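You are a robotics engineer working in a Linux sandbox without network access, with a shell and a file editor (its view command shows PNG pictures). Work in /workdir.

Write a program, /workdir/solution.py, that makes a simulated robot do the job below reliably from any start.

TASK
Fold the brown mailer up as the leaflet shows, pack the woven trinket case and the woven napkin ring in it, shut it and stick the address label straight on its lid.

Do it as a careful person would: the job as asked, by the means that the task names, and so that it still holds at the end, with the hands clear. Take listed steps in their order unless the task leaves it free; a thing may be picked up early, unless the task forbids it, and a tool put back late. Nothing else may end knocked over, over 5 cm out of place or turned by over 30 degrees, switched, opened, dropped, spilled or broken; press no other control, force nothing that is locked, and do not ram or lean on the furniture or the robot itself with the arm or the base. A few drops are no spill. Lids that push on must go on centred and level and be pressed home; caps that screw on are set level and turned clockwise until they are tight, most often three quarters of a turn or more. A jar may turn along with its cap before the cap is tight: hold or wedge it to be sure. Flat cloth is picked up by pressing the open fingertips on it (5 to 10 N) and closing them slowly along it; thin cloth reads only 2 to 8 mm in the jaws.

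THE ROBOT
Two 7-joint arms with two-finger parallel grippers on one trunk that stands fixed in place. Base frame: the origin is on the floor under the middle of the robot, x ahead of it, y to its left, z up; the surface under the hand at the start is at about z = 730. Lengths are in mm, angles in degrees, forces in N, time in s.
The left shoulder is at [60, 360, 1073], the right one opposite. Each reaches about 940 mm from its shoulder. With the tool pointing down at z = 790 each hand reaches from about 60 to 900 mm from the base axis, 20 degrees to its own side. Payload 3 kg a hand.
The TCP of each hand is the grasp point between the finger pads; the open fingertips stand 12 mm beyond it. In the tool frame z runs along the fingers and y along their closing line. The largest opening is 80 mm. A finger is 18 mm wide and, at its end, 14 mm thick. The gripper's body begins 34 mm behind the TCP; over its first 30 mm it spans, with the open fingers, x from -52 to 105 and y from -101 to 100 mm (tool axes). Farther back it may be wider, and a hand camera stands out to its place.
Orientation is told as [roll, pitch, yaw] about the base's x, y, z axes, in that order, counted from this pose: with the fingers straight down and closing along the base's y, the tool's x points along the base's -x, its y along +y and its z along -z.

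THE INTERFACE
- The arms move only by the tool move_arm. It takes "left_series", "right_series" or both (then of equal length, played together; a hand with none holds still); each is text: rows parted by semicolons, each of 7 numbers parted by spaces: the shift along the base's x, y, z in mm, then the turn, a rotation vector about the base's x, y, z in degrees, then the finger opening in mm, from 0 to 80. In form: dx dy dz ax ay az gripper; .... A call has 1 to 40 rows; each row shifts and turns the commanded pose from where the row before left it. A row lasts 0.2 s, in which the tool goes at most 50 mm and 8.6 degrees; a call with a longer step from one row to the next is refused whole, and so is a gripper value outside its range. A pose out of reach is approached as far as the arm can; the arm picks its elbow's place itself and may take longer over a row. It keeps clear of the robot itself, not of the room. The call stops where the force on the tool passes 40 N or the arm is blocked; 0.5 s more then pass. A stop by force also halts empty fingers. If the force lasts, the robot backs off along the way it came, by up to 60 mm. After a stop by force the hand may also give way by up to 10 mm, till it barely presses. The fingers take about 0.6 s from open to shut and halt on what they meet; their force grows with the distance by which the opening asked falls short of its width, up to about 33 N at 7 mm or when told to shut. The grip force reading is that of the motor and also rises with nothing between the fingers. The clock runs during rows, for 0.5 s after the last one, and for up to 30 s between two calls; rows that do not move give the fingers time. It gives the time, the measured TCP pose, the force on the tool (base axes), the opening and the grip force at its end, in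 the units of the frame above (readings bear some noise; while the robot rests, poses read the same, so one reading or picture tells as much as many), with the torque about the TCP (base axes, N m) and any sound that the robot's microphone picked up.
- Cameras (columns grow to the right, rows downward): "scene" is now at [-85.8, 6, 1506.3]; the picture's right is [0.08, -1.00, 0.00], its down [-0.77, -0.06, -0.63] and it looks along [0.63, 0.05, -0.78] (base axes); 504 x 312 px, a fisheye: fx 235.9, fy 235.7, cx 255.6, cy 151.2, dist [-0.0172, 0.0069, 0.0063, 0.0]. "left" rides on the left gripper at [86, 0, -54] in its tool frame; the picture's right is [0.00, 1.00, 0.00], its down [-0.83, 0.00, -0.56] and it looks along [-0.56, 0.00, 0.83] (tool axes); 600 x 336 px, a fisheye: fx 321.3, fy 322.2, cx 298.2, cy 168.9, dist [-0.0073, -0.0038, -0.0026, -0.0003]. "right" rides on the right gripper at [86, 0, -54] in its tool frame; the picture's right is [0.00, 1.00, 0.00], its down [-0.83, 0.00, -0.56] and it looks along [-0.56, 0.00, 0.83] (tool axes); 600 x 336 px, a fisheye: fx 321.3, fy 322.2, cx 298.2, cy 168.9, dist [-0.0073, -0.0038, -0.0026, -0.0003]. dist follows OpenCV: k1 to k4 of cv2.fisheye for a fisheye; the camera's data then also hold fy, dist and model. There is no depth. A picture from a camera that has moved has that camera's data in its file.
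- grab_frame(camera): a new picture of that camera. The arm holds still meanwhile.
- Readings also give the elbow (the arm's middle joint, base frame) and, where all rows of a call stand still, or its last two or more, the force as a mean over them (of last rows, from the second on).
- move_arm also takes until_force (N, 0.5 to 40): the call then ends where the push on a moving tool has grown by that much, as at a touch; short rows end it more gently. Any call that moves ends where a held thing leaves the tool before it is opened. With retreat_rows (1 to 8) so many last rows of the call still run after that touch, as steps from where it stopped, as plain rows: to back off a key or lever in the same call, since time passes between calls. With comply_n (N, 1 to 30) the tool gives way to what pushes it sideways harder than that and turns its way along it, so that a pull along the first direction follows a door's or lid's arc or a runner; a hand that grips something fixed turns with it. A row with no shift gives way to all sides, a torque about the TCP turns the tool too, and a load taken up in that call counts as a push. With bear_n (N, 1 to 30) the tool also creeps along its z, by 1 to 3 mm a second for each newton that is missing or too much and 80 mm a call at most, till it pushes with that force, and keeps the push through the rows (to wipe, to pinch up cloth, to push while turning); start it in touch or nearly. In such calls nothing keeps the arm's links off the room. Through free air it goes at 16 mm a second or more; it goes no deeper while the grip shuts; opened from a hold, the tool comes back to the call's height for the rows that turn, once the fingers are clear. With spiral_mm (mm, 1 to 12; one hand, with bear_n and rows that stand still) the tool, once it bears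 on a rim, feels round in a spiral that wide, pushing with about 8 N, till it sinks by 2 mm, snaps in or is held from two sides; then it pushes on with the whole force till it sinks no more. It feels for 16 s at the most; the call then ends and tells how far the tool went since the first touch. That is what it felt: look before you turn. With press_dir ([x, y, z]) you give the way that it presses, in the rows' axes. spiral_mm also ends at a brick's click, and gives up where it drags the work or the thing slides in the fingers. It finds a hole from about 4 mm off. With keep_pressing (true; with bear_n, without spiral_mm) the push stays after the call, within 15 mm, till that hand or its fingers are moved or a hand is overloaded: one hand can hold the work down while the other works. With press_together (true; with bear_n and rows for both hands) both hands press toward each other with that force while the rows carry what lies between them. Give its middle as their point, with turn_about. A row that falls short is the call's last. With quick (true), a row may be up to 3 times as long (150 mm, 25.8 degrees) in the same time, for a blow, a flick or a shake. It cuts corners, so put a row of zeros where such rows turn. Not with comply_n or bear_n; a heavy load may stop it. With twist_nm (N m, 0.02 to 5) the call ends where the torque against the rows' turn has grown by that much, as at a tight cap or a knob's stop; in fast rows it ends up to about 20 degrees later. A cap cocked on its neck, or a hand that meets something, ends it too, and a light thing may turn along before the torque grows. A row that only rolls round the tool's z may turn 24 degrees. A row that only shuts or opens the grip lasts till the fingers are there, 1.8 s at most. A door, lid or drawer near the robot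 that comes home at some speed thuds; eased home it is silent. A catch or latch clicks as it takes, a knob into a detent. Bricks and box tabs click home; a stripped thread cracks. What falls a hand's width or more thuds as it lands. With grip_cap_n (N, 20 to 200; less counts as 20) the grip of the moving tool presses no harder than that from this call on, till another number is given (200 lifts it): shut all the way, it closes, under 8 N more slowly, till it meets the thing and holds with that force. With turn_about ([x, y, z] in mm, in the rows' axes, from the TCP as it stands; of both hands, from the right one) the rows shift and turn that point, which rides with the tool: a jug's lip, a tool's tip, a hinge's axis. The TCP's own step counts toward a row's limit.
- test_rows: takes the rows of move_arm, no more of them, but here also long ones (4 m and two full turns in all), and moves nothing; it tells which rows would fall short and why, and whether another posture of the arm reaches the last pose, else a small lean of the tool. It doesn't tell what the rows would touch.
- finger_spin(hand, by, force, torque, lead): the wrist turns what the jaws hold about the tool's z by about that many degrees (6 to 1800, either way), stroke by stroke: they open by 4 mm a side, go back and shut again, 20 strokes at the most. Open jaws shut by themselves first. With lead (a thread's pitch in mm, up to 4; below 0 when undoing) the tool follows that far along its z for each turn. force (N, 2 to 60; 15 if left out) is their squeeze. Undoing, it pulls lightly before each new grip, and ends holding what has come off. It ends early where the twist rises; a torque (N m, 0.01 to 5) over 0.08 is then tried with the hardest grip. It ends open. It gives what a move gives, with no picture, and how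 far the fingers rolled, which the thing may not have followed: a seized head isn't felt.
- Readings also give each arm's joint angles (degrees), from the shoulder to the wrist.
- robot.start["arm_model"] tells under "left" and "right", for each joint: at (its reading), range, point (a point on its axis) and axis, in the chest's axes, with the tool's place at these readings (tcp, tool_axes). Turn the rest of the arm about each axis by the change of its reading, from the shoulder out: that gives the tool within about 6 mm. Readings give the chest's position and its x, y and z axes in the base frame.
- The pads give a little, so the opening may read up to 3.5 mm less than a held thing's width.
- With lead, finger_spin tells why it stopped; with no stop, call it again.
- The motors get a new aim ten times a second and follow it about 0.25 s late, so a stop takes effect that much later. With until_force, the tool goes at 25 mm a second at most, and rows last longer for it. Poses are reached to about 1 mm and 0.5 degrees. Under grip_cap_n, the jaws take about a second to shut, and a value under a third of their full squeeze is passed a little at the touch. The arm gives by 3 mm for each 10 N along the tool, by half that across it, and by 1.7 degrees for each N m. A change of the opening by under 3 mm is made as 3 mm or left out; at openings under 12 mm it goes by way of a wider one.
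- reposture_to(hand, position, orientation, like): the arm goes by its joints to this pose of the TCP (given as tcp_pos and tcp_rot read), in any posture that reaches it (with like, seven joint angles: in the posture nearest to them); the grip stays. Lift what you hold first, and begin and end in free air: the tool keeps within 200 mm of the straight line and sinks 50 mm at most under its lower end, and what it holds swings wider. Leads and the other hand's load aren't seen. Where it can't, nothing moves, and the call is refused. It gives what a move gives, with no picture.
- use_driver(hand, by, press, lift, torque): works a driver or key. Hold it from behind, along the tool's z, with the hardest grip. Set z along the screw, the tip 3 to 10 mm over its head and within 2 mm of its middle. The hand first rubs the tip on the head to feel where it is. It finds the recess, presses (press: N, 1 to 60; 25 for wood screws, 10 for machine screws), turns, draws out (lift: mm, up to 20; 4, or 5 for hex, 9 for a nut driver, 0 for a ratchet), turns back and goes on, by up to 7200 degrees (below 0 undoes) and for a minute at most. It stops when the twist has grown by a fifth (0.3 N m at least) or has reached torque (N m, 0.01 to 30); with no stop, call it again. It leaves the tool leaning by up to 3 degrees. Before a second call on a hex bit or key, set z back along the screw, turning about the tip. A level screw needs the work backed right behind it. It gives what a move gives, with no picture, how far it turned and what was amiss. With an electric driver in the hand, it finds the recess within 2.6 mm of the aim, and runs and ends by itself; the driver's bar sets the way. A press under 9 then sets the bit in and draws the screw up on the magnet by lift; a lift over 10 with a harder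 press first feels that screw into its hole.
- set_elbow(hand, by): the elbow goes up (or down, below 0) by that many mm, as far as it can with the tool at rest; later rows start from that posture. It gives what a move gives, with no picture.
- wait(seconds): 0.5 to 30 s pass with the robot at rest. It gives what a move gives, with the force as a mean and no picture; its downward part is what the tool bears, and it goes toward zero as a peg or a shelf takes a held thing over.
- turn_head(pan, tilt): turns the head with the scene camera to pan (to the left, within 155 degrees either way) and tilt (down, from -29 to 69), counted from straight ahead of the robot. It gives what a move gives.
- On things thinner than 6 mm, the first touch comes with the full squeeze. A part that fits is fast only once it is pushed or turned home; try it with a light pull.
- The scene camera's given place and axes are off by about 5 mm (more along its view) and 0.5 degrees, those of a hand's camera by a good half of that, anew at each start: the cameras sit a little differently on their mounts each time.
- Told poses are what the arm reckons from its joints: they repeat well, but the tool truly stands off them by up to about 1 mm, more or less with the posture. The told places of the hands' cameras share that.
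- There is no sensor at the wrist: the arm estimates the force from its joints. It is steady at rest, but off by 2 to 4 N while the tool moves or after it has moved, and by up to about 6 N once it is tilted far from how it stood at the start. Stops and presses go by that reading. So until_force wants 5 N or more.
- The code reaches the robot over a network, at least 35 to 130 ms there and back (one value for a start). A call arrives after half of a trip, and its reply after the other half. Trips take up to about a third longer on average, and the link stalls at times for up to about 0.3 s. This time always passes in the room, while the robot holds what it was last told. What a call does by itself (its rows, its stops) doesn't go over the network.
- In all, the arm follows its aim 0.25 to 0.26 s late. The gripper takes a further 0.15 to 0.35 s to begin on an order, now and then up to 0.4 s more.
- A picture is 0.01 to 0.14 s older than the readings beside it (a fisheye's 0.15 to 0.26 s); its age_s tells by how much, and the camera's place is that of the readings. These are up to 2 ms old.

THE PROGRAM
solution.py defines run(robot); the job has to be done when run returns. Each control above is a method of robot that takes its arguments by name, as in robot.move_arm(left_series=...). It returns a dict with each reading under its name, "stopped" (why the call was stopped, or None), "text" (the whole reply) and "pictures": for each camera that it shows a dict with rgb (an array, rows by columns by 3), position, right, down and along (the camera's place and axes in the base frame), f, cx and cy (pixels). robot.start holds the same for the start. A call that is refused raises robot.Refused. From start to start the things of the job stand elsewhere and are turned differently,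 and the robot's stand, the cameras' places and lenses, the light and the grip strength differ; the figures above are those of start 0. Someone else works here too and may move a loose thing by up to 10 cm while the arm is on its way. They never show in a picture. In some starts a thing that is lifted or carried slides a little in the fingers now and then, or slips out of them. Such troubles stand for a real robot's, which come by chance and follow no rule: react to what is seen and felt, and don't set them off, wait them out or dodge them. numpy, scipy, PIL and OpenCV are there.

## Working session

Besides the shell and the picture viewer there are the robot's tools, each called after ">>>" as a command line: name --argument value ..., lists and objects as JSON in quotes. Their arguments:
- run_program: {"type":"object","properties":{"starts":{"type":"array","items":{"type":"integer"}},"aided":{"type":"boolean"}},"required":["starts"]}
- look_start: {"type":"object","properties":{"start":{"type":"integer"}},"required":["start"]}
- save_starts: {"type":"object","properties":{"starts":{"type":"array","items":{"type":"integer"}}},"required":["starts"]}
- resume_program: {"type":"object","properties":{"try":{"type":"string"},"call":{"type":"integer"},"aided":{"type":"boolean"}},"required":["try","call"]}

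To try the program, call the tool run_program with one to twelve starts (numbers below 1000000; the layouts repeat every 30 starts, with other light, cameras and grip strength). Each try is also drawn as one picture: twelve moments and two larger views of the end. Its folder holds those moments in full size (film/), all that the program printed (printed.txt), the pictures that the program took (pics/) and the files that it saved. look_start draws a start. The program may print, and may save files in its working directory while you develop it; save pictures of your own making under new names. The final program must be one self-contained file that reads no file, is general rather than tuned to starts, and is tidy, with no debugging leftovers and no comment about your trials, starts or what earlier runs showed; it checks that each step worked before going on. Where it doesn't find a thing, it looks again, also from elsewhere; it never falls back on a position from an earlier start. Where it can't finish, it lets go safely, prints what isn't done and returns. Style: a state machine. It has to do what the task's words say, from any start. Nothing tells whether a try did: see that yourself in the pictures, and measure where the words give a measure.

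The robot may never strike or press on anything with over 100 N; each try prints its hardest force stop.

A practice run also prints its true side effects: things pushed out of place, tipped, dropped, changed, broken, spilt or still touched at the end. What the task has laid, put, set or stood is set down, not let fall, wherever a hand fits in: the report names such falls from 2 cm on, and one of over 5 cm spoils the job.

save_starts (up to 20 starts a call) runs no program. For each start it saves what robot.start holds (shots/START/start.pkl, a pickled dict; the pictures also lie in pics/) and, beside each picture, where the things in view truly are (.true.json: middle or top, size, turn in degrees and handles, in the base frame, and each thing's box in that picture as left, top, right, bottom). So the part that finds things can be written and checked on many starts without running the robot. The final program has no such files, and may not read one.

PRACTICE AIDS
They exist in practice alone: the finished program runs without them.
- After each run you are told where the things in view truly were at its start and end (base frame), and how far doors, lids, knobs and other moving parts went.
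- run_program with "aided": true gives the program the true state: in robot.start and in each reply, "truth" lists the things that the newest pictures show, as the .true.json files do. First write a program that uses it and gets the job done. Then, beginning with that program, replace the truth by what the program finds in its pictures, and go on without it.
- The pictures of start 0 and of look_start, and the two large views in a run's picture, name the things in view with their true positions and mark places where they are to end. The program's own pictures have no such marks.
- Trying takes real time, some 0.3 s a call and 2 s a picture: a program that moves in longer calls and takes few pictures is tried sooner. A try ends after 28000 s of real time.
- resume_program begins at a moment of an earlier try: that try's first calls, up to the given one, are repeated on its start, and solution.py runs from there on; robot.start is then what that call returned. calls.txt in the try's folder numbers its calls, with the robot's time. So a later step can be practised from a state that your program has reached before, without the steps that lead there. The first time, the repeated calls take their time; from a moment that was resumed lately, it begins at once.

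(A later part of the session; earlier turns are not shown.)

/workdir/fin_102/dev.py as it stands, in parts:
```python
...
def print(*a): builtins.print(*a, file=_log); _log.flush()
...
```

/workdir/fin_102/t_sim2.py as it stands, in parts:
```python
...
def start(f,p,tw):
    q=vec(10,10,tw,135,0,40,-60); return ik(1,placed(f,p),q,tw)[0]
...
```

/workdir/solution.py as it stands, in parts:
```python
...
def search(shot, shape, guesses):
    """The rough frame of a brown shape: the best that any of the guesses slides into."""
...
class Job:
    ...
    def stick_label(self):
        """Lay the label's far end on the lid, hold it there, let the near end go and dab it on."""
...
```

View /workdir/pics/a.png

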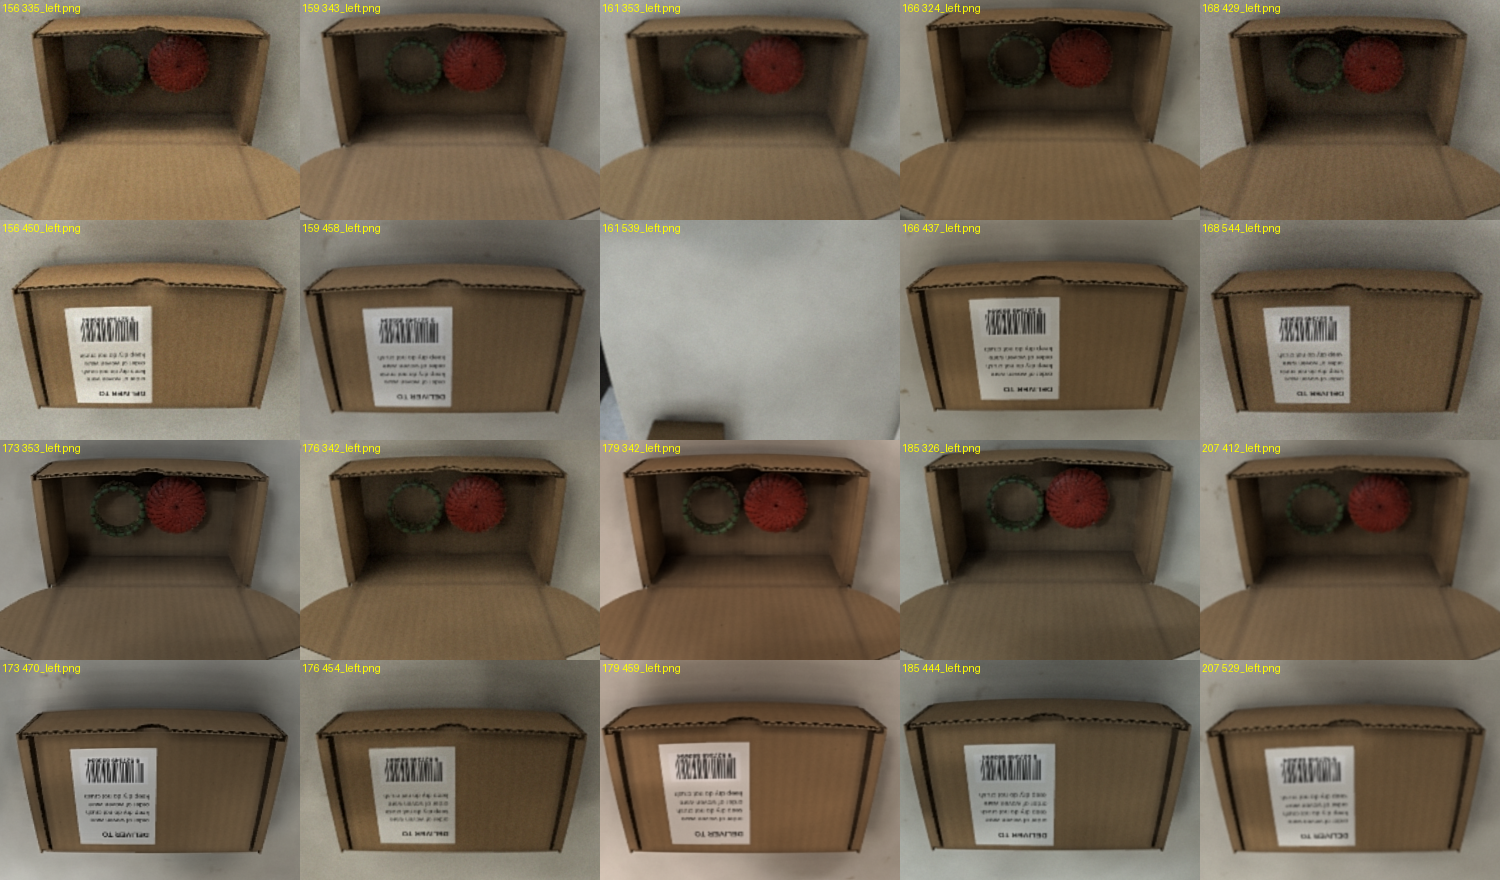

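View /workdir/runs/102_start161/film.png

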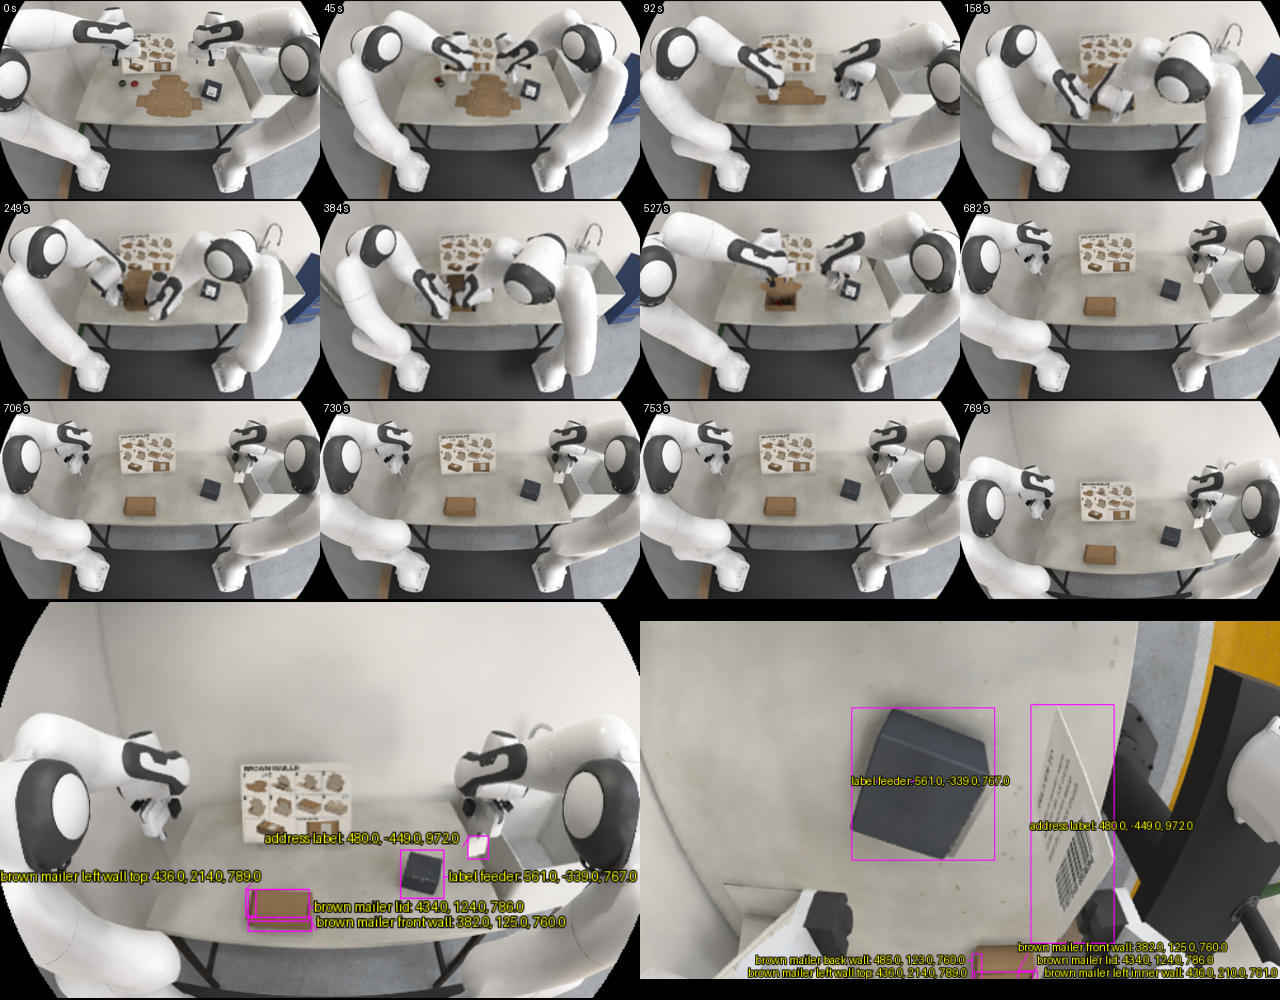

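```bash
cd /workdir/runs; python3 - <<'EOF'
import glob,re,collections
held=[]
for d in sorted(glob.glob('0[6-9]*_start*/log.txt')):
    t=open(d).read()
    m=re.search(r'== stick_label.*',t,re.S)
    if not m: continue
    pre=re.findall(r'take_labe r\[.*?\] g([\d.-]+)',t[:m.start()])[-2:]
    post=re.findall(r'r\[.*?\] g([\d.-]+)',m.group(0))[:4]
    held+=pre[-1:]+post
    print(d.split('/')[0],pre,post)
print(sorted(collections.Counter(held).items()))
EOF
sed -n 385,412p 102_start161/calls.txt | awk '{printf "%s %s %s; ", $1,$2,$4}'; echo; cat 102_start161/printed.txt
python3 - <<'EOF'
import math
# left wall top, lid, label (x, y, yaw) at the end
R={156:((517,198),(505,108),(506,80,-97)),159:((512,226),(511,136),(513,111,-91)),168:((551,229),(551,138),(551,111,-90)),173:((511,233),(511,143),(512,116,-91)),179:((517,227),(508,137),(506,111,-96)),185:((504,229),(495,139),(498,113,-96)),207:((503,243),(504,153),(507,129,-89))}
for k,(w,l,b) in R.items():
    yaw=math.degrees(math.atan2(l[1]-w[1],l[0]-w[0])); print(k,'skew %.1f'%(b[2]-yaw))
EOF
cmp /workdir/solution.py 102_start156/solution.py && echo same
```

```text
065_start4 ['0.3', '0.3'] ['0.3', '0.3', '0.3', '0.3']
070_start13 ['0.2', '0.2'] ['0.2', '0.2', '0.2', '0.2']
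070_start22 ['0.3', '0.3'] ['0.3', '0.3', '0.3', '0.3']
070_start24 ['0.3', '0.3'] ['0.3', '0.3', '0.3', '0.3']
075_start10 ['0.3', '0.3'] ['0.3', '0.3', '0.3', '0.3']
075_start17 ['0.4', '0.4'] ['0.4', '0.4', '0.4', '0.4']
075_start23 ['0.3', '0.3'] ['0.3', '0.3', '0.3', '0.3']
075_start29 ['0.3', '0.3'] ['0.3', '0.3', '0.3', '0.3']
084_start48 ['0.3', '0.3'] ['0.3', '0.3', '0.3', '0.3']
085_start35 ['0.3', '0.3'] ['0.3', '0.3', '0.3', '0.3']
085_start36 ['0.3', '0.3'] ['0.3', '0.3', '0.3', '0.3']
085_start37 ['0.2', '0.2'] ['0.2']
085_start63 ['0.3', '0.3'] ['0.3', '0.3', '0.3', '0.3']
086_start37 ['0.4', '0.4'] ['0.4', '0.4', '0.4', '0.4']
086_start42 ['0.3', '0.3'] ['0.3', '0.3', '0.3', '0.3']
086_start45 ['0.4', '0.4'] ['0.4', '0.4', '0.4', '0.4']
086_start52 ['0.2', '0.2'] ['0.2', '0.2', '0.2', '0.2']
086_start62 ['0.4', '0.4'] ['0.4', '0.4', '0.4', '0.4']
087_start38 ['0.4', '0.4'] ['0.4', '0.4', '0.4', '0.4']
087_start43 ['0.3', '0.3'] ['0.3', '0.3', '0.3', '0.3']
087_start44 ['0.4', '0.4'] ['0.4', '0.4', '0.4', '0.4']
087_start46 ['0.4', '0.4'] ['0.4', '0.4', '0.4', '0.4']
087_start50 ['0.5', '0.5'] ['0.5', '0.5', '0.5', '0.5']
087_start51 ['0.5', '0.5'] ['0.5', '0.5', '0.5', '0.5']
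087_start55 ['0.4', '0.4'] ['0.4', '0.4', '0.4', '0.4']
088_start34 ['0.4', '0.4'] ['0.4', '0.4', '0.4', '0.4']
088_start56 ['0.4', '0.4'] ['0.4', '0.4', '0.4', '0.4']
088_start57 ['0.3', '0.3'] ['0.3', '0.3', '0.3', '0.3']
088_start58 ['0.3', '0.3'] ['0.3', '0.3', '0.3', '0.3']
088_start60 ['0.3', '0.3'] ['0.3', '0.3', '0.3', '0.3']
088_start61 ['0.4', '0.4'] ['0.4', '0.4', '0.4', '0.4']
088_start69 ['0.3', '0.3'] ['0.3', '0.3', '0.3', '0.3']
089_start40 ['0.4', '0.4'] ['0.4', '0.4', '0.4', '0.4']
089_start54 ['0.3', '0.3'] ['0.3', '0.3', '0.3', '0.3']
089_start57 ['0.3', '0.3'] ['0.3', '0.3', '0.3', '0.3']
089_start59 ['0.4', '0.4'] ['0.4', '0.4', '0.4', '0.4']
[('0.2', 12), ('0.3', 90), ('0.4', 65), ('0.5', 10)]
385 664.3 move_arm; 386 666.4 move_arm; 387 667.2 move_arm; 388 667.3 test_rows; 389 668.2 move_arm; 390 668.3 test_rows; 391 669.7 move_arm; 392 670.9 reposture_to; 393 672.2 move_arm; 394 674.8 move_arm; 395 676.4 reposture_to; 396 677.5 wait; 397 677.6 grab_frame; 398 680.1 move_arm; 399 681.3 turn_head; 400 682.3 wait; 401 682.4 grab_frame; 402 684.0 turn_head; 403 685.0 wait; 404 685.1 grab_frame; 405 687.0 turn_head; 406 688.1 wait; 407 688.1 grab_frame; 408 689.8 turn_head; 409 690.8 wait; 410 690.9 grab_frame; 411 692.2 wait; 412 692.3 grab_frame; 
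take_label: the label isn't in the jaws
take_label: the label is nowhere to be seen
take_label: the label is nowhere to be seen
take_label: the label is nowhere to be seen
take_label: the label is nowhere to be seen
Not done: sticking the label on
156 skew 0.6
159 skew -0.4
168 skew 0.0
173 skew -1.0
179 skew -0.3
185 skew -0.3
207 skew 0.4
same
```

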